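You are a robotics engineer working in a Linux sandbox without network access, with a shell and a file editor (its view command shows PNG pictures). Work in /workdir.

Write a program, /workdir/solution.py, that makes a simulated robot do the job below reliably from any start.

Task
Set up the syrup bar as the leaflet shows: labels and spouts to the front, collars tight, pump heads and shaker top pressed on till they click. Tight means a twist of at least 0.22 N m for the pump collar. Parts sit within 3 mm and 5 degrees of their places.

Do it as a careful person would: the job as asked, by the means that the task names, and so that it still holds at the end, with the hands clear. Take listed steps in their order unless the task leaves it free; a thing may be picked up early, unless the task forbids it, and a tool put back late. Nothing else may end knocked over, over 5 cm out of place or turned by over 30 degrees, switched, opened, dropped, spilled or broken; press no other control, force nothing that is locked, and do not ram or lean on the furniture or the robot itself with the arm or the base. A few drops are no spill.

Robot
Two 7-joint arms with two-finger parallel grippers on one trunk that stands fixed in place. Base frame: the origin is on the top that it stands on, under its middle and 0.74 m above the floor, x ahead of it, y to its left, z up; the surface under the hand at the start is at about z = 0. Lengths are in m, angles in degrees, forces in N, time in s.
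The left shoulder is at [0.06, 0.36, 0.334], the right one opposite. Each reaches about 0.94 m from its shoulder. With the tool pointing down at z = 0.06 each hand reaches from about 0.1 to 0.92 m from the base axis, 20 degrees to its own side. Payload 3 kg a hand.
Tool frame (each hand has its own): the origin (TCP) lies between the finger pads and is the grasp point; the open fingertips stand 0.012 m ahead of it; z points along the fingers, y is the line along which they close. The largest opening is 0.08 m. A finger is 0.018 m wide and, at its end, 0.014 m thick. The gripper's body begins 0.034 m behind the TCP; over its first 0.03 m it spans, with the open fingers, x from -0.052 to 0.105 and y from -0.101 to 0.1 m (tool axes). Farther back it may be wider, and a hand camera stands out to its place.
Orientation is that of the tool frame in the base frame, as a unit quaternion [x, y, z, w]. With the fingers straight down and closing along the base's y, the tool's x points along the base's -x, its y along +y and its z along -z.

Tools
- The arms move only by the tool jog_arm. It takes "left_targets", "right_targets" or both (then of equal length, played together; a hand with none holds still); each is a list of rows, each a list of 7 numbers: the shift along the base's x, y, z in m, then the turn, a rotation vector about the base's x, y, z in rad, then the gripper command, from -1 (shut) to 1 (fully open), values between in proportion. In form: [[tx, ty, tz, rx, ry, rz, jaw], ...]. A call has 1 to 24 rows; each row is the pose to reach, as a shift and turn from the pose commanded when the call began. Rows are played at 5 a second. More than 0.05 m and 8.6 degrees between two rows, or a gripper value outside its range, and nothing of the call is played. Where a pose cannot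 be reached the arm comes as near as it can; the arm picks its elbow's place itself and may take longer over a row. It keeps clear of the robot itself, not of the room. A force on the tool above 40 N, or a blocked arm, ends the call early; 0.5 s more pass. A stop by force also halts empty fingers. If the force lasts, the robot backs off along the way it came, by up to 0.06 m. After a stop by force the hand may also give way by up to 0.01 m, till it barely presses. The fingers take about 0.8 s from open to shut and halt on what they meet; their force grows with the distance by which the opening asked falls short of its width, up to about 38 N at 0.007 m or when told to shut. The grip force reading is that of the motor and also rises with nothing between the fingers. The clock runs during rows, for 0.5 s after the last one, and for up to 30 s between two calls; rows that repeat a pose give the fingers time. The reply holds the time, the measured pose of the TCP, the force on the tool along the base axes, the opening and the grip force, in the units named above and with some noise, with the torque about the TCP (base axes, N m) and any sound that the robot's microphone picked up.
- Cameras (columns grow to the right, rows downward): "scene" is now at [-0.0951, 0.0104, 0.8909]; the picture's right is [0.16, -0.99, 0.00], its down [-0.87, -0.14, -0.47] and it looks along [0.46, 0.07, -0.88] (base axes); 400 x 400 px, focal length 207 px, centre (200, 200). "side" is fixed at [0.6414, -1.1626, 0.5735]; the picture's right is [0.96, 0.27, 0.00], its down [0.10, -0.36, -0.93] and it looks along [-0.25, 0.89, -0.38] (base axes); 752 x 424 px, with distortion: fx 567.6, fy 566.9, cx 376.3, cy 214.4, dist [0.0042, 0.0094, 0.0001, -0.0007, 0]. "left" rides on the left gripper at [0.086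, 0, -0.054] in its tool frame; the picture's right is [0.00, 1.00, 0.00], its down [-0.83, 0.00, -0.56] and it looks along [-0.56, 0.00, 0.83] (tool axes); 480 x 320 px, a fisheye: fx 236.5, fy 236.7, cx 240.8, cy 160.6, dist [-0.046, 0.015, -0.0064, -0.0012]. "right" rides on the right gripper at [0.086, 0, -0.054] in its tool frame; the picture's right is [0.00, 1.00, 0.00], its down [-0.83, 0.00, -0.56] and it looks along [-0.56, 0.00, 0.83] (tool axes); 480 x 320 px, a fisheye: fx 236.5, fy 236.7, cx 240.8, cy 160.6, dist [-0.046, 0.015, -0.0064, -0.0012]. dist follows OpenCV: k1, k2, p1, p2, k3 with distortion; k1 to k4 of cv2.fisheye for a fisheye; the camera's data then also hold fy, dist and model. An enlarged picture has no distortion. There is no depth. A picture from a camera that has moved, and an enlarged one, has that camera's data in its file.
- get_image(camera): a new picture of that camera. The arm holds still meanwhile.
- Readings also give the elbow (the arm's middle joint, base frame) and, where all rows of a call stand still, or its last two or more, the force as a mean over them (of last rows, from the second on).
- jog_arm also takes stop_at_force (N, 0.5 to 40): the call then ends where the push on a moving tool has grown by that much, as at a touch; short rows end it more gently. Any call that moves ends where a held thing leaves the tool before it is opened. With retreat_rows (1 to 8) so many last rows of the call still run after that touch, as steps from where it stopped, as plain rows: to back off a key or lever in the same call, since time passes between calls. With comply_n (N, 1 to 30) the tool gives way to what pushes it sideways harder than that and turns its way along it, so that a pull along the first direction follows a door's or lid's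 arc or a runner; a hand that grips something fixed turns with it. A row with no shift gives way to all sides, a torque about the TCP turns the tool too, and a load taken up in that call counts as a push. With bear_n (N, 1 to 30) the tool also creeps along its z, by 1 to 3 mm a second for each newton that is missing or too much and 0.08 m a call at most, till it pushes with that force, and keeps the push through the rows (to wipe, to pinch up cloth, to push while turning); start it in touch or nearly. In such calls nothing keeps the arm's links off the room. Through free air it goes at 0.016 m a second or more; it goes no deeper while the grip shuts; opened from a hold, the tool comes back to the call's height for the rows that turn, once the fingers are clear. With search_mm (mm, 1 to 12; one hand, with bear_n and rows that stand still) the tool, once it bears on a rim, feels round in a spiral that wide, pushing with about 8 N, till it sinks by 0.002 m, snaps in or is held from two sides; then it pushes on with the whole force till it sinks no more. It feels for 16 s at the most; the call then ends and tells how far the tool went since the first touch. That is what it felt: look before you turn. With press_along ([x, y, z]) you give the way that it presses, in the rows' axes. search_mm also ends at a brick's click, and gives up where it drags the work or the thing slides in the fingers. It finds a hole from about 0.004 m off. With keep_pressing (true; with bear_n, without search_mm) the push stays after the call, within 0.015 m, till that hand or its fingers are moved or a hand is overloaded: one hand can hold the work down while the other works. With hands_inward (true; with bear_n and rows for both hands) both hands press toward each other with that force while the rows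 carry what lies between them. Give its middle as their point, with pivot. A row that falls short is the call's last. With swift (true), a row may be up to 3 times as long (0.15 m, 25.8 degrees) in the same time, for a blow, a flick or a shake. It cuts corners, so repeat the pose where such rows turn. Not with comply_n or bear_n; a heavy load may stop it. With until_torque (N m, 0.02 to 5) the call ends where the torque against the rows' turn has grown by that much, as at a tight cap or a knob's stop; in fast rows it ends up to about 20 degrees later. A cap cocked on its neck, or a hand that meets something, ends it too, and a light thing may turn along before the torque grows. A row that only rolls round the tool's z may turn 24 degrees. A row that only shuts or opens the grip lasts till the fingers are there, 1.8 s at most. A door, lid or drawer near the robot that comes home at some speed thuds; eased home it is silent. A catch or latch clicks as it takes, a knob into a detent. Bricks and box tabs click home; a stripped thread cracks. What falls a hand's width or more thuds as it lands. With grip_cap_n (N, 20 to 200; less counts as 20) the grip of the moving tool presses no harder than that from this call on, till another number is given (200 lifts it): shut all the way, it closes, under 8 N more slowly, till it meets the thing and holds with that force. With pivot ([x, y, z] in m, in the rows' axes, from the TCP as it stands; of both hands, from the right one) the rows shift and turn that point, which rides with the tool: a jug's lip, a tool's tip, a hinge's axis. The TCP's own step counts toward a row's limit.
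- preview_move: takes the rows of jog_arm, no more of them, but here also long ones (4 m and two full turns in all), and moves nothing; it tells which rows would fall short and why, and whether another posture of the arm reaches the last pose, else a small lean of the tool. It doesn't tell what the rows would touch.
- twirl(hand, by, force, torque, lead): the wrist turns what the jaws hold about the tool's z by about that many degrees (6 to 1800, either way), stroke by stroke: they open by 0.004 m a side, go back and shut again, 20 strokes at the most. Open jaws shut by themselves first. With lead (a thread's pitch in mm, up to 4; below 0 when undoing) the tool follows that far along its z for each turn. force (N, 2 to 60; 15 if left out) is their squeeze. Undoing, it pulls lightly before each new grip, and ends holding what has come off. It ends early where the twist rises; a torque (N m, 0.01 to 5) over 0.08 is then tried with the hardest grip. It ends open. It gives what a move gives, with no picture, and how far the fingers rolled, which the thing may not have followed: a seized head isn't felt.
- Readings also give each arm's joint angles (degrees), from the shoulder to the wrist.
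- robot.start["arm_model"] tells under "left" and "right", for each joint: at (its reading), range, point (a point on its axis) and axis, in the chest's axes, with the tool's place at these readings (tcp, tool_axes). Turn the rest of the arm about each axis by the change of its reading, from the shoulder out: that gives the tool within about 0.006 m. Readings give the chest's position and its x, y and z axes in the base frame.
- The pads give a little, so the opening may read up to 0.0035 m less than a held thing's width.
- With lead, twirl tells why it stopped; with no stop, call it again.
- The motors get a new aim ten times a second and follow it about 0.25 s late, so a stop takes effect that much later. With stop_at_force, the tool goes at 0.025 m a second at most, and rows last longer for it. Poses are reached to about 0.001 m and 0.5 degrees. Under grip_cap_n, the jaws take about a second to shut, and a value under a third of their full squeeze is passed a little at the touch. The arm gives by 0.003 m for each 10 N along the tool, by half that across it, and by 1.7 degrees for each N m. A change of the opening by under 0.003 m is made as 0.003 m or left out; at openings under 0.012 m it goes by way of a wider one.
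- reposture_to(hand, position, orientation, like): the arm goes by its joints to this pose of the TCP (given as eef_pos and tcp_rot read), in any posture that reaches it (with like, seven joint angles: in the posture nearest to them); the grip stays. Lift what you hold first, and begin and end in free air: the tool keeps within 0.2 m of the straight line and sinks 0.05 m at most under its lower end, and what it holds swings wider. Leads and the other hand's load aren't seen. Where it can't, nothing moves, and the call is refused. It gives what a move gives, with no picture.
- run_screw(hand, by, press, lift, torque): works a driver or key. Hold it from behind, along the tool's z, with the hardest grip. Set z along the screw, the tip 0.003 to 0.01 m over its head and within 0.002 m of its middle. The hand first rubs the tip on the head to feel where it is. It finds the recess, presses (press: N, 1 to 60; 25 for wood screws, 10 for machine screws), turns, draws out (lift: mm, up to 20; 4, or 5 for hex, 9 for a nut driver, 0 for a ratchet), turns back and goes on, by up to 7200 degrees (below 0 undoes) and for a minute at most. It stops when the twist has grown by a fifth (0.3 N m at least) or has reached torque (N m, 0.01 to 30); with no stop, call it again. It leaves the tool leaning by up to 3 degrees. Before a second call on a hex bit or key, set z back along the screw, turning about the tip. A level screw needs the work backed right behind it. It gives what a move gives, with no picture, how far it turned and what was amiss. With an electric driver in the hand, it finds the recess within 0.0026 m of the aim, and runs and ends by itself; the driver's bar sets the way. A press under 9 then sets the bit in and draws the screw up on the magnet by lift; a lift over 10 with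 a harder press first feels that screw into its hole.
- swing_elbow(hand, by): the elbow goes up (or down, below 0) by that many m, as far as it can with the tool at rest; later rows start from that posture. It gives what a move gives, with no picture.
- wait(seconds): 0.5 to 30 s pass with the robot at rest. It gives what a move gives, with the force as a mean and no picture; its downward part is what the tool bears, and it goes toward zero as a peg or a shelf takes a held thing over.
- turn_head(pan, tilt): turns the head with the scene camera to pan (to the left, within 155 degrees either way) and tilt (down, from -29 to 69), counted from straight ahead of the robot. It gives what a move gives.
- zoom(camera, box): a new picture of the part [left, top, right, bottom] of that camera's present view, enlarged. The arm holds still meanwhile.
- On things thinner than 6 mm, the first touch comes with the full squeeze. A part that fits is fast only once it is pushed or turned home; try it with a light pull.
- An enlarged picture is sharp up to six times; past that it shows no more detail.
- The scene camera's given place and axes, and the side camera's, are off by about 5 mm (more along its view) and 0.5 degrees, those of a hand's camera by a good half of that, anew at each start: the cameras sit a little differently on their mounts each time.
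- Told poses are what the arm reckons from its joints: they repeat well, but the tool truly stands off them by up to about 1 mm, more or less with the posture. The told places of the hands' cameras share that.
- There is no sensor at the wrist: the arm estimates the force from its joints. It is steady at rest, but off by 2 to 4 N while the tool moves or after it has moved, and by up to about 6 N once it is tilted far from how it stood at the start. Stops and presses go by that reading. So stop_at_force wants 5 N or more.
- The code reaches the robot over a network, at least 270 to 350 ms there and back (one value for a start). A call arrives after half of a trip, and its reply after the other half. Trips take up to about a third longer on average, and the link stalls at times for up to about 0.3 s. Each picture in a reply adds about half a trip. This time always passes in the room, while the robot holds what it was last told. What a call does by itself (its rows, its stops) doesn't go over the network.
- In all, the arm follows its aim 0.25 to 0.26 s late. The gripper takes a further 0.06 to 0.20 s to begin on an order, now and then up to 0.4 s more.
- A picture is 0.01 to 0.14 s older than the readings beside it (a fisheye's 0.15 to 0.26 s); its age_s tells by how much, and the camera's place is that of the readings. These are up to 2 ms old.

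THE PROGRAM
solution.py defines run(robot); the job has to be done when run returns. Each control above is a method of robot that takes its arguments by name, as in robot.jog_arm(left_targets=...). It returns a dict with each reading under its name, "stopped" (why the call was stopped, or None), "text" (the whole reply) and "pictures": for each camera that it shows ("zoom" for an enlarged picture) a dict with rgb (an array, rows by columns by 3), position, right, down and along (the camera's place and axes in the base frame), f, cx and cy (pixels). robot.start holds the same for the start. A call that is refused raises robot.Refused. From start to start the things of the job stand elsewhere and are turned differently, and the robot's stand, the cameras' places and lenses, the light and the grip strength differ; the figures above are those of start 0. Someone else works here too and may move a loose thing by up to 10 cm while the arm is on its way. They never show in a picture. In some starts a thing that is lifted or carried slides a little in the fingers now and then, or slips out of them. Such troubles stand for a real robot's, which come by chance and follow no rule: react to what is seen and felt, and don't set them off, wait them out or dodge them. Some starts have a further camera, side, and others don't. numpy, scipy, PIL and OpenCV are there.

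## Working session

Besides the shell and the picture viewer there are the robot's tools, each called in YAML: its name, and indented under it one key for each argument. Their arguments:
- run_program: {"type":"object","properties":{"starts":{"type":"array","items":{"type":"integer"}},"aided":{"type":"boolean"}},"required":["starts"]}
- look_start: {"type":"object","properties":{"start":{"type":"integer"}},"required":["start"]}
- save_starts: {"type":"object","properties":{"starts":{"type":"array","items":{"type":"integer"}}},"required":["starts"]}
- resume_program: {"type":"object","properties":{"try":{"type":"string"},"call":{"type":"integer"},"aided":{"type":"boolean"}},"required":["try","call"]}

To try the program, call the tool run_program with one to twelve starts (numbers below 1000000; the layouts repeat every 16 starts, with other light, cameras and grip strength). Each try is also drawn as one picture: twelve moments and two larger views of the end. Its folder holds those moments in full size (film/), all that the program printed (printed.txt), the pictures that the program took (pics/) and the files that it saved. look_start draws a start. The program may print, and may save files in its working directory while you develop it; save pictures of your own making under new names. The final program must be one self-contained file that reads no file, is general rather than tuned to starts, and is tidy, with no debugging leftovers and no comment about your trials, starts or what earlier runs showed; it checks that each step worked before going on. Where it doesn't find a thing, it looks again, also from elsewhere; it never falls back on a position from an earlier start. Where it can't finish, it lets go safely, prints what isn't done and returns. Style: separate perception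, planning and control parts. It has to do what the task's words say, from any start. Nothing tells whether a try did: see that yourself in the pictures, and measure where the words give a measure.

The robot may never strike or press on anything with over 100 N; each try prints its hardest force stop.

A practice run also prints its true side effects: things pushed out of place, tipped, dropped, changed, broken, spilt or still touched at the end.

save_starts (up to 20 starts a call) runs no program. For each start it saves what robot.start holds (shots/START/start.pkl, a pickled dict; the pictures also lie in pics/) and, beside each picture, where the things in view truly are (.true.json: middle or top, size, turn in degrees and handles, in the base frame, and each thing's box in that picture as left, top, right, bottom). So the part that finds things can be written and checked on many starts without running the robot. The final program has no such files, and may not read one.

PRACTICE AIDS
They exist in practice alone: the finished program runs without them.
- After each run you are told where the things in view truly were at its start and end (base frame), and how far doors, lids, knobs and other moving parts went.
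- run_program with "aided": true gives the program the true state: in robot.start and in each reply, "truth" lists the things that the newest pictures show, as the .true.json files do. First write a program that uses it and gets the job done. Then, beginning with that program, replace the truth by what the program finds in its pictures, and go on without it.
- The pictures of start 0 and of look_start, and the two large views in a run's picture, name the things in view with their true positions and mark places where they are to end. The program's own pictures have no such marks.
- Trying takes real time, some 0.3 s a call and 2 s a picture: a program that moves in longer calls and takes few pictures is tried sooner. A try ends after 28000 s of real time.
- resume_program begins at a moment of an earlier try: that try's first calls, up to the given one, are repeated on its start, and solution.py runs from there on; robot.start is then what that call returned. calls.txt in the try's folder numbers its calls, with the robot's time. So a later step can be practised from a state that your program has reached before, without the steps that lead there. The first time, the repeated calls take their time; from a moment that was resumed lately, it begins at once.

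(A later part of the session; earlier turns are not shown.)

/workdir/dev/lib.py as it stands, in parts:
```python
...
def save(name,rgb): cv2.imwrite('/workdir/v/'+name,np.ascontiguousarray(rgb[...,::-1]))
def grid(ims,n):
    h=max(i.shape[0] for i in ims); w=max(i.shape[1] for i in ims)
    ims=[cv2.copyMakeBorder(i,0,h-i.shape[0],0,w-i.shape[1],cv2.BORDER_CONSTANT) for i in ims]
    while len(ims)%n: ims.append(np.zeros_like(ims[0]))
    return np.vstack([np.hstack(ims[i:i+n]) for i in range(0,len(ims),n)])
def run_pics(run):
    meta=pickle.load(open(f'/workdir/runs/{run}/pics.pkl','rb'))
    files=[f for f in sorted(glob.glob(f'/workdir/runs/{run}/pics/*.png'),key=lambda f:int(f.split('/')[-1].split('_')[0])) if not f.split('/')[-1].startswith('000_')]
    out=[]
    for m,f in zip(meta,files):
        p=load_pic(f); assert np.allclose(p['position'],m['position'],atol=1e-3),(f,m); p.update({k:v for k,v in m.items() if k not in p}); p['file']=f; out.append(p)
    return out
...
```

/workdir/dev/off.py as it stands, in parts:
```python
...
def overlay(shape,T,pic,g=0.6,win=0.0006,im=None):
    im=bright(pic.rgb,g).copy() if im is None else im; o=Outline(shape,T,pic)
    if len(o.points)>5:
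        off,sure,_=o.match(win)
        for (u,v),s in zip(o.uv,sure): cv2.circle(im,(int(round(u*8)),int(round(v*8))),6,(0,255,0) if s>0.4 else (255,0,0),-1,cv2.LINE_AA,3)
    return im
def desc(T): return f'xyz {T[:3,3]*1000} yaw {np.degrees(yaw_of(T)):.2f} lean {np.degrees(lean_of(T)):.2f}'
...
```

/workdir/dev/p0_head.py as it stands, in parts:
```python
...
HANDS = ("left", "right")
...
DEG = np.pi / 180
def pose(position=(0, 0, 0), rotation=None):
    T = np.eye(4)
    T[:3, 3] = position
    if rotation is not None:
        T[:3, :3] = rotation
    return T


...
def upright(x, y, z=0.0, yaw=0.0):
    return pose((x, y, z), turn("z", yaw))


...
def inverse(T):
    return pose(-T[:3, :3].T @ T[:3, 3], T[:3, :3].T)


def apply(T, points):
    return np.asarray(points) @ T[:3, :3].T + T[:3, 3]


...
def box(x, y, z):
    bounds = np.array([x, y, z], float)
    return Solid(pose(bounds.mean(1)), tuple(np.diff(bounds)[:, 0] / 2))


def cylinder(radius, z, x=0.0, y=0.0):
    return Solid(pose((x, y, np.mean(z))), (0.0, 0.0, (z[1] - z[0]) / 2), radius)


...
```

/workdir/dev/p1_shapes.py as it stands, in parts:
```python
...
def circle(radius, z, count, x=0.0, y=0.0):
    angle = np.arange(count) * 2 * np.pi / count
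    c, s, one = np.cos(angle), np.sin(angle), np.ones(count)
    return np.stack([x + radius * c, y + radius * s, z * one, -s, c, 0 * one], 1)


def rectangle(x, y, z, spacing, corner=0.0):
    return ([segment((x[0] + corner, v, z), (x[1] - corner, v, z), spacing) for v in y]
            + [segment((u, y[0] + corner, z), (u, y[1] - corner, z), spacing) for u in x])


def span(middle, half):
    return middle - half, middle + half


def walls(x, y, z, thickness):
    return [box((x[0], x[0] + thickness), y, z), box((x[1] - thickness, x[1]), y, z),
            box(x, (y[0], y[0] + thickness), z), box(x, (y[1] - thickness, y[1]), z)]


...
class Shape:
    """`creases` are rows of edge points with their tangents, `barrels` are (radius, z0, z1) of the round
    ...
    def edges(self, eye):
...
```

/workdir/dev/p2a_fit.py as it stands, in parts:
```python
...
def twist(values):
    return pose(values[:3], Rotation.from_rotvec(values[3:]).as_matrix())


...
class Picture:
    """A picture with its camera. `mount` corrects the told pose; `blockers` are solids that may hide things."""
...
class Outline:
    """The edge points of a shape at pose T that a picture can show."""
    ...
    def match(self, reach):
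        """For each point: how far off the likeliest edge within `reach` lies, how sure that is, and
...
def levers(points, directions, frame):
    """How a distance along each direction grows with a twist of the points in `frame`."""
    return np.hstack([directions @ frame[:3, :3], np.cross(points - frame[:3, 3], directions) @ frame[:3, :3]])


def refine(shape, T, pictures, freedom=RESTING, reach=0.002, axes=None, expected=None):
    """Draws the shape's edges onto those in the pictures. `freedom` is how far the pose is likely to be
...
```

View /workdir/v/a.png

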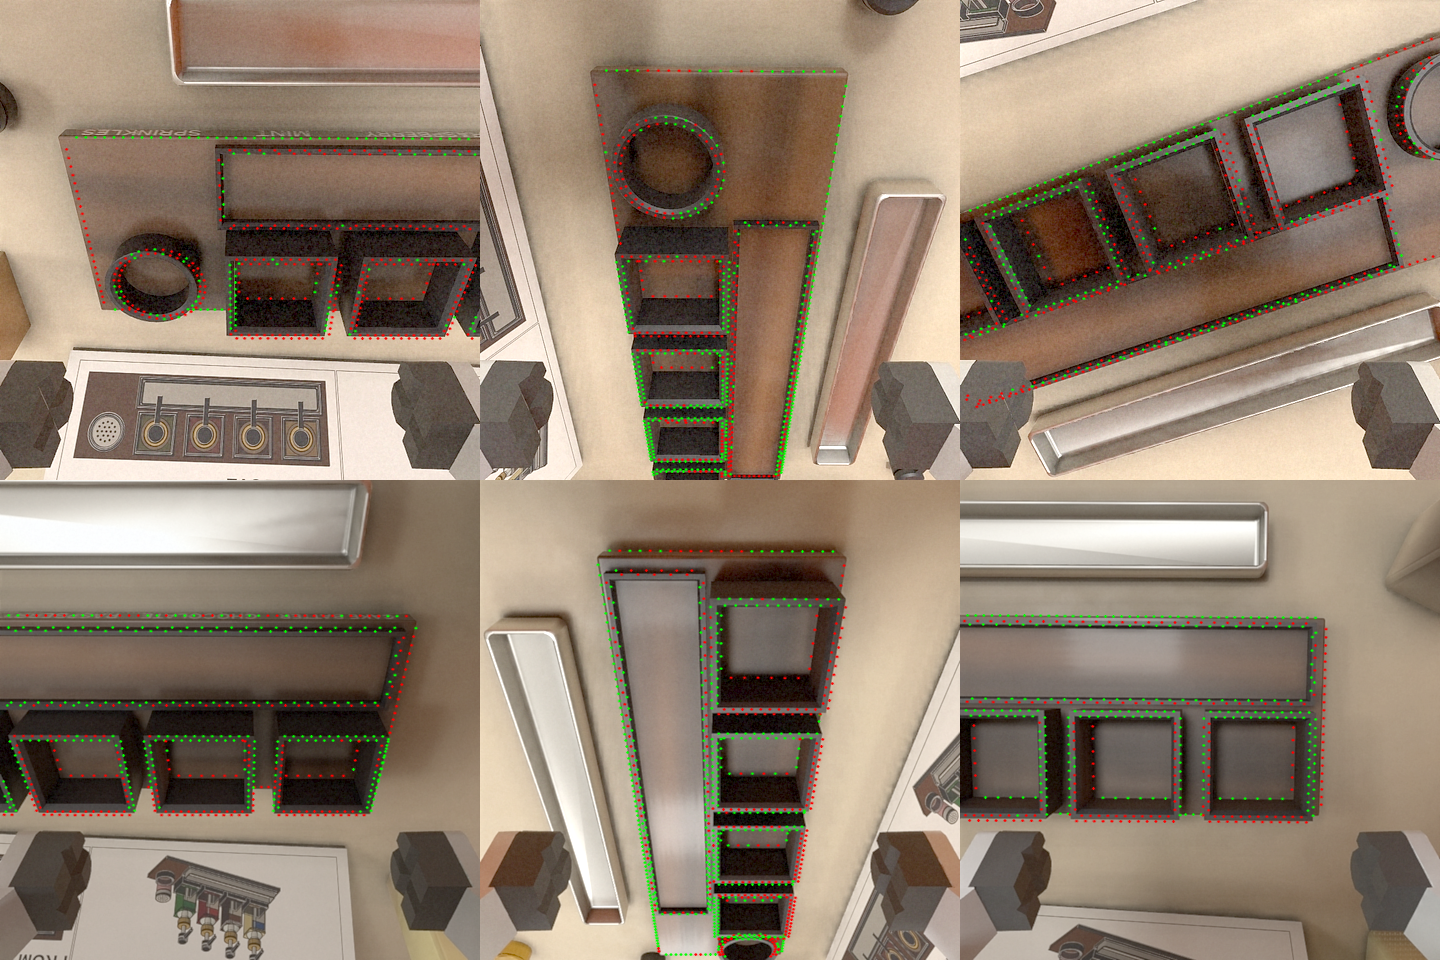

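```bash
cd /workdir; cat >> dev/off.py <<'EOF'
def fit_dims(build,D,free,T,pics,mounts=None,wins=(0.003,0.002,0.0015,0.001,0.001,0.0007,0.0007,0.0005,0.0005,0.0005),calib=False,tfree=(0.02,0.02,1e-5,1e-5,1e-5,0.5),dsig=0.003):
    D=dict(D); D0=dict(D); n=len(free); cams=list(HANDS); st=np.zeros(6+12)
    if mounts:
        for i,c in enumerate(cams): st[6+6*i:12+6*i]=np.r_[mounts[c][:3,3],Rotation.from_matrix(mounts[c][:3,:3]).as_rotvec()]
    for win in wins:
        sh=build(D); sp=np.r_[tfree,([.003]*3+[.006]*3)*2 if calib else [1e-7]*12,[dsig]*n]
        N=np.diag(sp**-2.); g=np.zeros(18+n); g[18:]=-np.array([D[k]-D0[k] for k in free])/dsig**2; TT=T@twist(st[:6]); S=[]
        alts=[build({**D,k:D[k]+1e-7}) for k in free]
        for p in pics:
            k=6+6*cams.index(p.camera); p.pose=p.told@twist(st[k:k+6]); o=Outline(sh,TT,p); eye=apply(inverse(TT),p.eye)
            if len(o.points)<6: continue
            off,sure,d=o.match(win); J=np.zeros((len(off),18+n)); J[:,:6]=levers(o.points,d,TT); J[:,k:k+6]=-levers(o.points,d,p.pose)
            base=np.vstack(sh.edges(eye))
            for j,a in enumerate(alts):
                e=np.vstack(a.edges(eye))
                if len(e)==len(base): J[:,18+j]=(((e-base)[o.index,:3]/1e-7)@TT[:3,:3].T*d).sum(1)
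            w=sure/(0.6*win)**2; N+=J.T@(J*w[:,None]); g+=J.T@(w*off); S.append(sure.mean())
        x=np.linalg.solve(N,g); st+=x[:18]
        for j,k in enumerate(free): D[k]+=x[18+j]
    sd=np.sqrt(np.diag(np.linalg.inv(N)))[18:]
    print(' '.join(f'{k}={D[k]*1000:.2f}({s*1000:.2f})' for k,s in zip(free,sd)),'support',np.array(S))
    return D,T@twist(st[:6]),{c:twist(st[6+6*i:12+6*i]) for i,c in enumerate(cams)}
EOF
cat > dev/t1.py <<'EOF'
exec(open('dev/off.py').read())
P=run_pics('006_start0')
pics=[Picture(p,p['camera']) for p in P if p.get('tag')=='stand']
T=upright(.432,.036,0,-90*DEG)
def build(d):
    c=rectangle(span(0,d['hx']),span(0,d['hy']),d['zf'],0.0051,0.003)
    c+=rectangle(span(d['tx'],d['tox']),span(d['ty'],d['toy']),d['tz'],0.0081)+rectangle(span(d['tx'],d['tix']),span(d['ty'],d['tiy']),d['tz'],0.0081)
    c+=rectangle(span(d['tx'],d['tbx']),span(d['ty'],d['tby']),d['zf'],0.0081)
    c+=[circle(d['ro'],d['rz'],36,d['rx'],d['ry']),circle(d['ri'],d['rz'],36,d['rx'],d['ry'])]
    op=[box(span(0,.195),span(0,.0625),(0,d['zf'])),cylinder(d['ro'],(0.01,d['rz']),d['rx'],d['ry'])]+walls(span(d['tx'],d['tox']),span(d['ty'],d['toy']),(0.01,d['tz']),0.002)
    for i in range(4):
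        x=d['px']+i*d['pitch']
        for h in (d['po'],d['pi']): c+=rectangle(span(x,h),span(d['py'],h),d['pz'],0.0051)
        c+=rectangle(span(x,d['pb']),span(d['py'],d['pb']),d['zf'],0.0081)
        op+=walls(span(x,d['po']),span(d['py'],d['po']),(0.01,d['pz']),d['po']-d['pi'])
    return Shape('s',c,op,op)
D=dict(hx=.195,hy=.0625,zf=.012,tx=-.0365,ty=-.0345,tox=.1495,toy=.0245,tix=.1475,tiy=.0225,tbx=.146,tby=.021,tz=.018,ro=.028,ri=.025,rz=.03,rx=.152,ry=.025,px=-.149,pitch=.075,po=.031,pi=.028,pb=.026,py=.025,pz=.044)
D,T,m=fit_dims(build,D,[k for k in D if k not in('hx',)],T,pics,calib=True,wins=[.004,.003,.003]+[.002]*4+[.0015]*4+[.001]*6+[.0007]*6)
print(desc(T))
for h in HANDS: print(h,m[h][:3,3]*1000,np.degrees(Rotation.from_matrix(m[h][:3,:3]).as_rotvec()))
pickle.dump(m,open('v/mounts0.pkl','wb'))
S=build(D)
for p in pics: f=refine(S,T,[p],reach=0.0015); print((f.pose[:3,3]-T[:3,3])*1000,round(f.support,2),end=';')
save('a.png',grid([cv2.resize(overlay(S,T,pics[i],0.5,0.0007)[80:400],None,fx=1.5,fy=1.5) for i in (0,5)],2))
EOF
python3 dev/t1.py
```

```text
hy=62.06(0.02) zf=15.96(0.06) tx=-37.92(0.06) ty=-33.64(0.03) tox=147.32(0.06) toy=22.21(0.03) tix=147.31(0.07) tiy=21.72(0.02) tbx=146.00(3.00) tby=21.00(3.00) tz=22.42(0.06) ro=27.01(0.05) ri=25.79(0.05) rz=34.84(0.08) rx=150.51(0.06) ry=25.10(0.06) px=-151.92(0.05) pitch=75.98(0.01) po=31.03(0.01) pi=31.03(0.01) pb=26.01(0.03) py=25.56(0.02) pz=44.09(0.04) support [0.67 0.75 0.57 0.44 0.26 0.7  0.7  0.57 0.72 0.69 0.74 0.57 0.73 0.79]
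xyz [432.07  35.05   0.  ] yaw -90.18 lean 0.00
left [ 0.12  1.24 -3.76] [-0.23  0.07  0.03]
right [1.2  2.67 2.45] [ 0.15 -0.   -0.11]
[0.08 0.25 0.03] 0.77;[ 0.02 -0.11  0.  ] 0.81;[-0.11  1.94 -0.04] 0.78;[0.63 0.22 0.07] 0.59;[ 1.23 -0.2  -0.08] 0.48;[-0.02 -0.23 -0.07] 0.8;[-0.06 -0.36 -0.03] 0.85;[ 0.31  0.31 -0.1 ] 0.76;[ 0.26  0.04 -0.14] 0.81;[-0.21 -0.17 -0.14] 0.8;[-0.1   0.04  0.12] 0.8;[0.19 0.35 0.04] 0.76;[ 0.09 -0.01  0.05] 0.81;[ 0.03 -0.01  0.03] 0.85;
```

View /workdir/v/a.png

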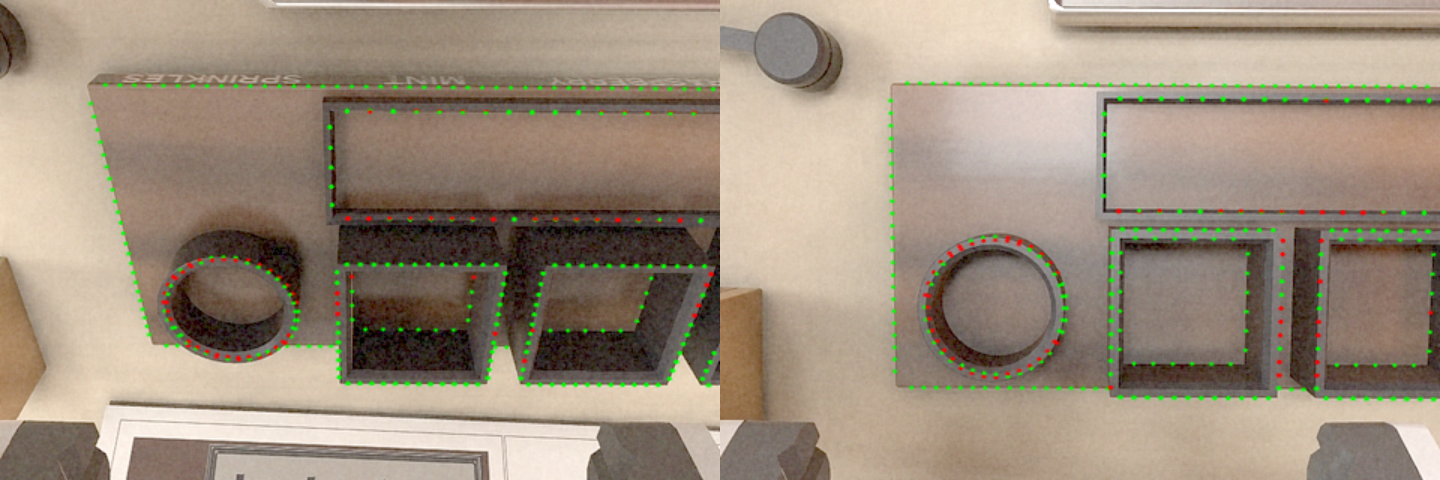

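```bash
cd /workdir; ls dev runs; wc -l dev/*.py
```

```text
dev:
base_x.py
build.py
devtail.py
kin0.py
kin1.py
lib.py
off.py
p0_head.py
p1_shapes.py
p2a_fit.py
p3_plan.py
t1.py
t_dbg.py
t_reach.py
x_data.py

runs:
002_start0
003_start1
003_start12
003_start19
003_start2
003_start3
003_start5
003_start6
003_start7
004_start0
005_start0
006_start0
   40 dev/base_x.py
    9 dev/build.py
   39 dev/devtail.py
   12 dev/kin0.py
   57 dev/kin1.py
   38 dev/lib.py
   54 dev/off.py
  107 dev/p0_head.py
  114 dev/p1_shapes.py
  236 dev/p2a_fit.py
  259 dev/p3_plan.py
   24 dev/t1.py
   22 dev/t_dbg.py
   32 dev/t_reach.py
   48 dev/x_data.py
 1091 total
```

```bash
cd /workdir/dev; cat p0_head.py p1_shapes.py
```

```text
"""Sets up the syrup bar as its leaflet shows.

The file has four parts: the shapes of the things, perception (finding things and measuring their
poses in pictures), planning (arm postures and collision-free ways) and control (moves, skills and
the order of the job). Lengths are in metres and angles in radians unless a name says otherwise.
"""
from dataclasses import dataclass, field, replace

import cv2
import numpy as np
from scipy import ndimage
from scipy.spatial.transform import Rotation

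HANDS = ("left", "right")
UP = np.array([0.0, 0.0, 1.0])
DEG = np.pi / 180


def pose(position=(0, 0, 0), rotation=None):
    T = np.eye(4)
    T[:3, 3] = position
    if rotation is not None:
        T[:3, :3] = rotation
    return T


def turn(axis, angle):
    return Rotation.from_euler(axis, angle).as_matrix()


def upright(x, y, z=0.0, yaw=0.0):
    return pose((x, y, z), turn("z", yaw))


def shifted(T, shift):
    return pose(T[:3, 3] + shift, T[:3, :3])


def raised(T, height):
    return shifted(T, height * UP)


def inverse(T):
    return pose(-T[:3, :3].T @ T[:3, 3], T[:3, :3].T)


def apply(T, points):
    return np.asarray(points) @ T[:3, :3].T + T[:3, 3]


def yaw_of(T):
    return np.arctan2(T[1, 0] - T[0, 1], T[0, 0] + T[1, 1])


def lean_of(T):
    return np.arccos(np.clip(T[2, 2], -1, 1))


def wrap(angle, period=2 * np.pi):
    return (angle + period / 2) % period - period / 2


def unit(v):
    return v / (np.linalg.norm(v, axis=-1, keepdims=True) + 1e-12)


def rotation_between(A, B):
    """The rotation vector, in base axes, that takes pose A's axes to pose B's."""
    return Rotation.from_matrix(B[:3, :3] @ A[:3, :3].T).as_rotvec()


def tool_pose(position, heading, tilt=0.0):
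    """Fingers down, the hand camera looking toward `heading`; `tilt` leans the fingers that way too."""
    return pose(position, turn("z", heading) @ turn("y", np.pi - tilt))


@dataclass
class Solid:
    """A box, or with `radius` a box rounded in plan (an upright cylinder if it has no width)."""
    frame: np.ndarray
    half: tuple
    radius: float = 0.0

    def moved(self, T):
        return Solid(T @ self.frame, self.half, self.radius)


def box(x, y, z):
    bounds = np.array([x, y, z], float)
    return Solid(pose(bounds.mean(1)), tuple(np.diff(bounds)[:, 0] / 2))


def cylinder(radius, z, x=0.0, y=0.0):
    return Solid(pose((x, y, np.mean(z))), (0.0, 0.0, (z[1] - z[0]) / 2), radius)


def distances(solids, points):
    """Signed distances from points (..., 3) to each solid: (..., len(solids))."""
    frames = np.array([s.frame for s in solids], np.float32)
    axes = frames[:, :3, :3].transpose(1, 2, 0).reshape(3, -1)
    origins = np.einsum("sij,si->js", frames[:, :3, :3], frames[:, :3, 3])
    flat = np.asarray(points, np.float32).reshape(-1, 3)
    d = np.abs((flat @ axes).reshape(len(flat), 3, -1) - origins) - np.array([s.half for s in solids], np.float32).T
    plan = (np.hypot(np.maximum(d[:, 0], 0), np.maximum(d[:, 1], 0)) + np.minimum(np.maximum(d[:, 0], d[:, 1]), 0)
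            - np.array([s.radius for s in solids], np.float32))
    out = np.hypot(np.maximum(plan, 0), np.maximum(d[:, 2], 0)) + np.minimum(np.maximum(plan, d[:, 2]), 0)
    return out.reshape(np.shape(points)[:-1] + (len(solids),))


# ======================================================================================================
# The things. A thing's frame stands at the middle of its foot, z up, with its front toward -y.
# ======================================================================================================

def segment(a, b, spacing):
    a, b = np.array(a, float), np.array(b, float)
    count = max(2, int(np.linalg.norm(b - a) / spacing))
    t = (np.arange(count)[:, None] + 0.75) / (count + 0.5)
    return np.hstack([a + t * (b - a), np.tile(unit(b - a), (count, 1))])


def circle(radius, z, count, x=0.0, y=0.0):
    angle = np.arange(count) * 2 * np.pi / count
    c, s, one = np.cos(angle), np.sin(angle), np.ones(count)
    return np.stack([x + radius * c, y + radius * s, z * one, -s, c, 0 * one], 1)


def rectangle(x, y, z, spacing, corner=0.0):
    return ([segment((x[0] + corner, v, z), (x[1] - corner, v, z), spacing) for v in y]
            + [segment((u, y[0] + corner, z), (u, y[1] - corner, z), spacing) for u in x])


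def span(middle, half):
    return middle - half, middle + half


def walls(x, y, z, thickness):
    return [box((x[0], x[0] + thickness), y, z), box((x[1] - thickness, x[1]), y, z),
            box(x, (y[0], y[0] + thickness), z), box(x, (y[1] - thickness, y[1]), z)]


@dataclass
class Shape:
    """`creases` are rows of edge points with their tangents, `barrels` are (radius, z0, z1) of the round
    parts whose outline is seen, `opaque` solids hide what lies behind and `bulk` is kept clear of."""
    name: str
    creases: list
    opaque: list
    bulk: list
    barrels: list = field(default_factory=list)
    symmetry: float = 0.0

    def edges(self, eye):
        rows = list(self.creases)
        for radius, z0, z1 in self.barrels:
            if np.hypot(eye[0], eye[1]) > 2 * radius:
                for side in (-1, 1):
                    angle = np.arctan2(eye[1], eye[0]) + side * np.arccos(radius / np.hypot(eye[0], eye[1]))
                    x, y = radius * np.cos(angle), radius * np.sin(angle)
                    rows.append(segment((x, y, z0), (x, y, z1), max(radius / 6, 0.001)))
        return rows


FLOOR_Z = 0.012
POCKET_X, POCKET_Y = (-0.15, -0.075, 0.0, 0.075), 0.026
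RING_X, TROUGH_X, TROUGH_Y = 0.15, -0.0375, -0.0335


def stand_shape():
    creases = rectangle(span(0, 0.195), span(0, 0.0625), FLOOR_Z, 0.005, 0.003)
    creases += rectangle(span(TROUGH_X, 0.1495), span(TROUGH_Y, 0.0245), 0.018, 0.008)
    creases += rectangle(span(TROUGH_X, 0.1475), span(TROUGH_Y, 0.0225), 0.018, 0.008)
    creases += [circle(0.028, 0.03, 36, RING_X, POCKET_Y), circle(0.025, 0.03, 36, RING_X, POCKET_Y)]
    opaque = [box(span(0, 0.195), span(0, 0.0625), (0, FLOOR_Z)), cylinder(0.028, (FLOOR_Z, 0.03), RING_X, POCKET_Y)]
    for x in POCKET_X:
        for half in (0.031, 0.028):
            creases += rectangle(span(x, half), span(POCKET_Y, half), 0.044, 0.005)
        creases += rectangle(span(x, 0.026), span(POCKET_Y, 0.026), FLOOR_Z, 0.008)
        opaque += walls(span(x, 0.031), span(POCKET_Y, 0.031), (FLOOR_Z, 0.04), 0.005)
    bulk = [box(span(0, 0.195), span(0, 0.0625), (0, 0.018)), box((-0.181, 0.106), span(POCKET_Y, 0.031), (0, 0.044)),
            cylinder(0.028, (0, 0.03), RING_X, POCKET_Y)]
    return Shape("stand", creases, opaque, bulk, symmetry=2 * np.pi)


def flask_shape(name):
    side = span(0, 0.025)
    creases = rectangle(side, side, 0.1, 0.002) + rectangle(side, side, 0.0, 0.004, 0.003)
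    creases += [segment((x, y, 0.003), (x, y, 0.1), 0.005) for x in side for y in side]
    creases += [circle(0.013, 0.135, 24), circle(0.0095, 0.135, 16), circle(0.023, 0.1, 24)]
    body = box(side, side, (0, 0.1))
    return Shape(name, creases, [body], [body, cylinder(0.015, (0.1, 0.135))], [(0.013, 0.116, 0.135)], 2 * np.pi)


def round_shape(name, steps, rings, **rest):
    """A turned part from its steps (radius, z0, z1) and its visible rings (radius, z)."""
    solids = [cylinder(radius, (z0, z1)) for radius, z0, z1 in steps]
    return Shape(name, [circle(radius, z, int(16 + 1800 * radius)) for radius, z in rings], solids, solids, steps, **rest)


def head_shape():
    shape = round_shape("pump head", [(0.014, 0, 0.0195)], [(0.014, 0.0195), (0.0125, 0.021), (0.014, 0.0)], symmetry=2 * np.pi)
    for z in (0.019, 0.012):
        shape.creases += [segment((x, -0.015, z), (x, -0.055, z), 0.002) for x in span(0, 0.004)]
    shape.creases.append(segment((-0.004, -0.055, 0.019), (0.004, -0.055, 0.019), 0.0015))
    shape.opaque = shape.bulk = shape.opaque + [box(span(0, 0.004), (-0.055, -0.01), (0.012, 0.019))]
    return shape


def trough_shape():
    x, y = span(0, 0.145), span(0, 0.02)
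    creases = rectangle(x, y, 0.02, 0.002, 0.005) + rectangle(x, y, 0.0, 0.004, 0.005)
    creases = [rows[::3] if len(rows) > 30 else rows for rows in creases]
    return Shape("drip trough", creases, [box(x, y, (0, 0.02))], [box(x, y, (0, 0.02))], symmetry=np.pi)


STAND, TROUGH, HEAD = stand_shape(), trough_shape(), head_shape()
FLASKS = [flask_shape(flavour + " flask") for flavour in ("cake batter", "chocolate", "raspberry", "mint")]
PUMP = round_shape("pump", [(0.0025, 0.0, 0.078), (0.0075, 0.088, 0.116), (0.0135, 0.116, 0.118), (0.0055, 0.118, 0.145), (0.0038, 0.145, 0.1548)],
                   [(0.0135, 0.118), (0.0055, 0.145), (0.0038, 0.1548)])
COLLAR = round_shape("pump collar", [(0.018, 0.0, 0.016)], [(0.018, 0.016), (0.0065, 0.017), (0.0183, 0.0)])
SHAKER = round_shape("sprinkle shaker", [(0.022, 0.0, 0.055)], [(0.022, 0.0), (0.022, 0.055), (0.019, 0.068), (0.016, 0.068)])
TOP = round_shape("shaker top", [(0.022, 0.0, 0.014)], [(0.022, 0.014), (0.022, 0.0)])
```

```bash
cd /workdir/dev; cat p2a_fit.py
```

```text
# ======================================================================================================
# Perception, part 1: pictures, and poses measured from the edges in them
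# ======================================================================================================

CAMERA_ON_TOOL = pose((0.086, 0, -0.054), np.array([[0, -0.8272, -0.5619], [1, 0, 0], [0, -0.5619, 0.8272]]))
RESTING = np.array([0.02, 0.02, 0.0002, 0.001, 0.001, 0.5])


def twist(values):
    return pose(values[:3], Rotation.from_rotvec(values[3:]).as_matrix())


def sample(image, uv):
    flat = np.asarray(uv, np.float32).reshape(-1, 2)
    padded = np.resize(flat, (max(1, -(-len(flat) // 1024)), 1024, 2))
    values = cv2.remap(image, padded, None, cv2.INTER_LINEAR, borderMode=cv2.BORDER_REPLICATE)
    return values.reshape((-1,) + image.shape[2:])[:len(flat)].reshape(np.shape(uv)[:-1] + image.shape[2:])


def hidden(points, eye, solids, slack=0.0003):
    """Which points have one of the solids between them and the eye."""
    result = np.zeros(len(points), bool)
    for solid in solids:
        back = inverse(solid.frame)
        start = apply(back, points)
        ray = apply(back, eye) - start + 1e-9
        half = np.array(solid.half) + [solid.radius, solid.radius, 0] - slack
        a, b = (-half - start) / ray, (half - start) / ray
        enter, leave = np.minimum(a, b).max(1), np.maximum(a, b).min(1)
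        if solid.radius:
            square = (ray[:, :2] ** 2).sum(1)
            middle = -(start[:, :2] * ray[:, :2]).sum(1) / square
            reach = middle ** 2 - ((start[:, :2] ** 2).sum(1) - half[0] ** 2) / square
            enter = np.maximum(enter, middle - np.sqrt(np.maximum(reach, 0)))
            leave = np.minimum(leave, middle + np.sqrt(np.maximum(reach, 0)))
        result |= np.maximum(enter, 0) < np.minimum(leave, 1)
    return result


class Picture:
    """A picture with its camera. `mount` corrects the told pose; `blockers` are solids that may hide things."""

    def __init__(self, data, camera, mount=np.eye(4), blockers=()):
        self.rgb, self.camera, self.blockers = data["rgb"], camera, list(blockers)
        axes = Rotation.from_matrix(np.column_stack([data["right"], data["down"], data["along"]])).as_matrix()
        self.told = pose(data["position"], axes)
        self.pose = self.told @ mount
        self.focal = np.array([data["f"], data.get("fy", data["f"])])
        self.centre = np.array([data["cx"], data["cy"]]) - (0.5 if camera == "scene" else 0.0)
        self.fisheye = data["dist"] if data.get("model") == "fisheye" else None
        self.size = np.array(self.rgb.shape[1::-1])
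        self._tones = {}

    @property
    def eye(self):
        return self.pose[:3, 3]

    def project(self, points):
        local = (points - self.eye) @ self.pose[:3, :3]
        if self.fisheye is None:
            return local[..., :2] / np.maximum(local[..., 2:], 1e-4) * self.focal + self.centre
        radius = np.linalg.norm(local[..., :2], axis=-1, keepdims=True) + 1e-12
        angle = np.minimum(np.arctan2(radius, local[..., 2:]), 1.4)
        bent = angle * np.polyval(np.r_[self.fisheye[::-1], 1], angle ** 2)
        return local[..., :2] / radius * bent * self.focal + self.centre

    def shows(self, uv, border=3):
        inside = ((uv > border) & (uv < self.size - 1 - border)).all(-1)
        return inside if self.fisheye is None else inside & (np.linalg.norm(uv - self.centre, axis=-1) < 0.48 * self.size[0])

    def grain(self, point):
        """The size of a pixel at this point."""
        return np.linalg.norm(point - self.eye) / self.focal[0]

    def tones(self, blur):
        """The smoothed logarithm of the colours, and the size of its slope's noise."""
        blur = 2 ** (round(2 * np.log2(max(blur, 0.7))) / 2)
        if blur not in self._tones:
            image = self.rgb.astype(np.float32)
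            image = cv2.GaussianBlur(np.log(image + 0.15 * np.percentile(image[::4, ::4], 75) + 2), (0, 0), blur)
            noise = np.median(np.linalg.norm(np.diff(image[::3], axis=1), axis=-1))
            self._tones[blur] = image, noise + 0.004 / blur
        return self._tones[blur]

    def orientations(self, blur):
        """For each pixel, twice the direction across an edge, as a vector that is as long as the edge is clear."""
        image, noise = self.tones(blur)
        gx, gy = (cv2.Sobel(image, cv2.CV_32F, *order, scale=1 / 8) for order in ((1, 0), (0, 1)))
        xx, yy, xy = (gx * gx).sum(-1), (gy * gy).sum(-1), (gx * gy).sum(-1)
        window = 2 * int(blur + 0.5) + 1
        scale = cv2.dilate(xx + yy, np.ones((window, window))) + (2.5 * noise) ** 2
        return np.dstack([(xx - yy) / scale, 2 * xy / scale]).astype(np.float32)


class Outline:
    """The edge points of a shape at pose T that a picture can show."""

    def __init__(self, shape, T, picture, framed=True):
        eye = apply(inverse(T), picture.eye)
        rows = np.vstack(shape.edges(eye))
        keep = ~hidden(rows[:, :3], eye, shape.opaque) & (np.abs((unit(rows[:, :3] - eye) * rows[:, 3:]).sum(1)) < 0.96)
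        if framed:
            keep &= picture.shows(picture.project(apply(T, rows[:, :3])))
        keep[keep] = ~hidden(apply(T, rows[keep, :3]), picture.eye, picture.blockers)
        self.picture, self.index, self.local = picture, np.flatnonzero(keep), rows[keep]
        self.place(T)

    def place(self, T):
        self.points = apply(T, self.local[:, :3])
        self.uv = self.picture.project(self.points)
        self.along = unit(self.picture.project(self.points + 1e-5 * self.local[:, 3:] @ T[:3, :3].T) - self.uv)
        self.across = self.along[:, ::-1] * [1, -1]

    def match(self, reach):
        """For each point: how far off the likeliest edge within `reach` lies, how sure that is, and
        the direction in space in which that distance is counted."""
        picture = self.picture
        slopes = np.stack([((picture.project(self.points + 1e-5 * axis) - self.uv) * self.across).sum(1) / 1e-5
                           for axis in np.eye(3)], 1)
        scale = np.linalg.norm(slopes, axis=1)
        pixels = max(reach * np.median(scale), 1.3)
        blur = max(pixels / 5, 0.8)
        image, noise = picture.tones(blur)
        steps = np.arange(-pixels - 1.5 * blur, pixels + 1.6 * blur, blur / 2)
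        steps -= steps.mean()
        strip = (self.uv[:, None, None] + steps[:, None, None] * self.across[:, None, None]
                 + blur * np.array([-2.5, 0, 2.5])[:, None] * self.along[:, None, None])
        strength = np.linalg.norm(np.gradient(sample(image, strip).mean(2), blur / 2, axis=1), axis=-1)
        before, here, after = strength[:, :-2], strength[:, 1:-1], strength[:, 2:]
        offsets = steps[1:-1] + blur / 4 * np.clip((after - before) / np.maximum(2 * here - before - after, 1e-9), -1, 1)
        clear = np.where((here > before) & (here >= after), here ** 2 / (here ** 2 + (2 * noise) ** 2), 0)
        merit = clear * (here / strength.max(1, keepdims=True).clip(1e-9)) ** 0.7 * np.exp(-(offsets / pixels) ** 2)
        best = (np.arange(len(merit)), merit.argmax(1))
        sure = clear[best] * np.clip(1 - (offsets[best] / pixels) ** 2, 0, 1) ** 2
        return offsets[best] / scale, sure, slopes / scale[:, None]


@dataclass
class Fit:
    pose: np.ndarray
    support: float
    count: int


def levers(points, directions, frame):
    """How a distance along each direction grows with a twist of the points in `frame`."""
    return np.hstack([directions @ frame[:3, :3], np.cross(points - frame[:3, 3], directions) @ frame[:3, :3]])


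def refine(shape, T, pictures, freedom=RESTING, reach=0.002, axes=None, expected=None):
    """Draws the shape's edges onto those in the pictures. `freedom` is how far the pose is likely to be
    from `expected`, as shifts and turns in the frame `axes`."""
    expected = T if expected is None else expected
    axes = expected if axes is None else axes
    change = inverse(axes) @ T @ inverse(expected) @ axes
    state = np.r_[change[:3, 3], Rotation.from_matrix(change[:3, :3]).as_rotvec()]
    finest = max(0.0004, 1.3 * min(p.grain(T[:3, 3]) for p in pictures))
    fit = Fit(T, 0.0, 0)
    for window in np.r_[np.geomspace(max(reach, finest), finest, 6), finest, finest]:
        normal, pull, sures = np.diag(freedom ** -2.0), -state / freedom ** 2, []
        for outline in (Outline(shape, T, picture) for picture in pictures):
            if len(outline.points) > 5:
                offsets, sure, directions = outline.match(window)
                J = levers(outline.points, directions, shifted(axes, axes[:3, :3] @ state[:3]))
                weight = sure * min(1, 100 / len(sure)) / (0.6 * window) ** 2
                normal, pull = normal + J.T @ (J * weight[:, None]), pull + J.T @ (weight * offsets)
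                sures.append(sure)
        if not sures:
            break
        state = state + np.linalg.solve(normal, pull)
        T = axes @ twist(state) @ inverse(axes) @ expected
        fit = Fit(T, np.concatenate(sures).mean(), sum(map(len, sures)))
    return fit


def search(shape, guesses, shifts, picture, step, keep=3):
    """The poses among all guesses, each moved by all shifts, whose edges lie best on the picture's."""
    field_ = picture.orientations(0.7 * step / picture.grain(guesses[0][:3, 3]))
    scores = np.zeros((len(guesses), len(shifts)))
    for k, T in enumerate(guesses):
        outline = Outline(shape, T, picture, framed=False)
        every = len(outline.points) // 120 + 1
        points, (nx, ny) = outline.points[::every], outline.across[::every].T
        uv = picture.project(points + shifts[:, None])
        seen = picture.shows(uv)
        agreement = (sample(field_, uv) * np.stack([nx * nx - ny * ny, 2 * nx * ny], 1)).sum(-1)
        scores[k] = (agreement * seen).sum(1) / (seen.sum(1) + 10)
    found = []
    for _ in range(keep):
        k, i = np.unravel_index(scores.argmax(), scores.shape)
        found.append(shifted(guesses[k], shifts[i]))
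        near = [j for j, T in enumerate(guesses) if np.linalg.norm(rotation_between(T, guesses[k])) < 15 * DEG]
        scores[np.ix_(near, np.linalg.norm(shifts - shifts[i], axis=1) < 2.5 * step)] = -1
    return found


def grid_of(step, *spans):
    """Shifts within an ellipse whose half axes are the given vectors."""
    counts = [max(1, int(round(np.linalg.norm(v) / step))) for v in spans]
    t = np.stack(np.meshgrid(*[np.linspace(-1, 1, 2 * n + 1) for n in counts]), -1).reshape(-1, len(spans))
    return t[np.linalg.norm(t, axis=1) < 1.1] @ np.array(spans)


def locate(shape, T, picture, radius, swing=0.0, freedom=RESTING):
    """The best fit of an upright shape within `radius` of T, and turned by up to `swing` from it."""
    step = max(radius / 14, 0.0007, 0.8 * picture.grain(T[:3, 3]))
    length = max(np.linalg.norm(np.vstack(shape.creases)[:, :2], axis=1))
    count = int(np.ceil(swing * length / (2 * step))) if shape.symmetry else 0
    guesses = [T @ upright(0, 0, 0, yaw) for yaw in np.linspace(-swing, swing, 2 * count + 1) * (count > 0)]
    starts = search(shape, guesses, grid_of(step, (radius, 0, 0), (0, radius, 0)), picture, step)
    return max((refine(shape, start, [picture], freedom, 2 * step) for start in starts), key=lambda fit: fit.support)


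def calibrate(shape, T, pictures, mounts, reach=0.003):
    """Fits a resting shape's pose together with the errors of the cameras' mounts. Returns the fit and the mounts."""
    cameras = sorted({picture.camera for picture in pictures})
    spread = np.concatenate([RESTING] + [[0.006 if c == "scene" else 0.003] * 3 + [0.01 if c == "scene" else 0.006] * 3 for c in cameras])
    state = np.concatenate([np.zeros(6)] + [np.r_[mounts[c][:3, 3], Rotation.from_matrix(mounts[c][:3, :3]).as_rotvec()] for c in cameras])
    for window in np.r_[np.geomspace(reach, 0.0005, 8), 0.0005, 0.0005]:
        normal, pull, sures = np.diag(spread ** -2.0), -state / spread ** 2, []
        for picture in pictures:
            k = 6 + 6 * cameras.index(picture.camera)
            picture.pose = picture.told @ twist(state[k:k + 6])
            outline = Outline(shape, T @ twist(state[:6]), picture)
            offsets, sure, directions = outline.match(window)
            J = np.zeros((len(sure), len(state)))
            J[:, :6] = levers(outline.points, directions, T @ twist(state[:6]))
            J[:, k:k + 6] = -levers(outline.points, directions, picture.pose)
            weight = sure * min(1, 200 / len(sure)) / (0.6 * max(window, 1.3 * picture.grain(T[:3, 3]))) ** 2
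            normal, pull = normal + J.T @ (J * weight[:, None]), pull + J.T @ (weight * offsets)
            sures.append(sure)
        state = state + np.linalg.solve(normal, pull)
    fit = Fit(T @ twist(state[:6]), min(sure.mean() for sure in sures), sum(map(len, sures)))
    return fit, {**mounts, **{c: twist(state[6 + 6 * i:12 + 6 * i]) for i, c in enumerate(cameras)}}
```

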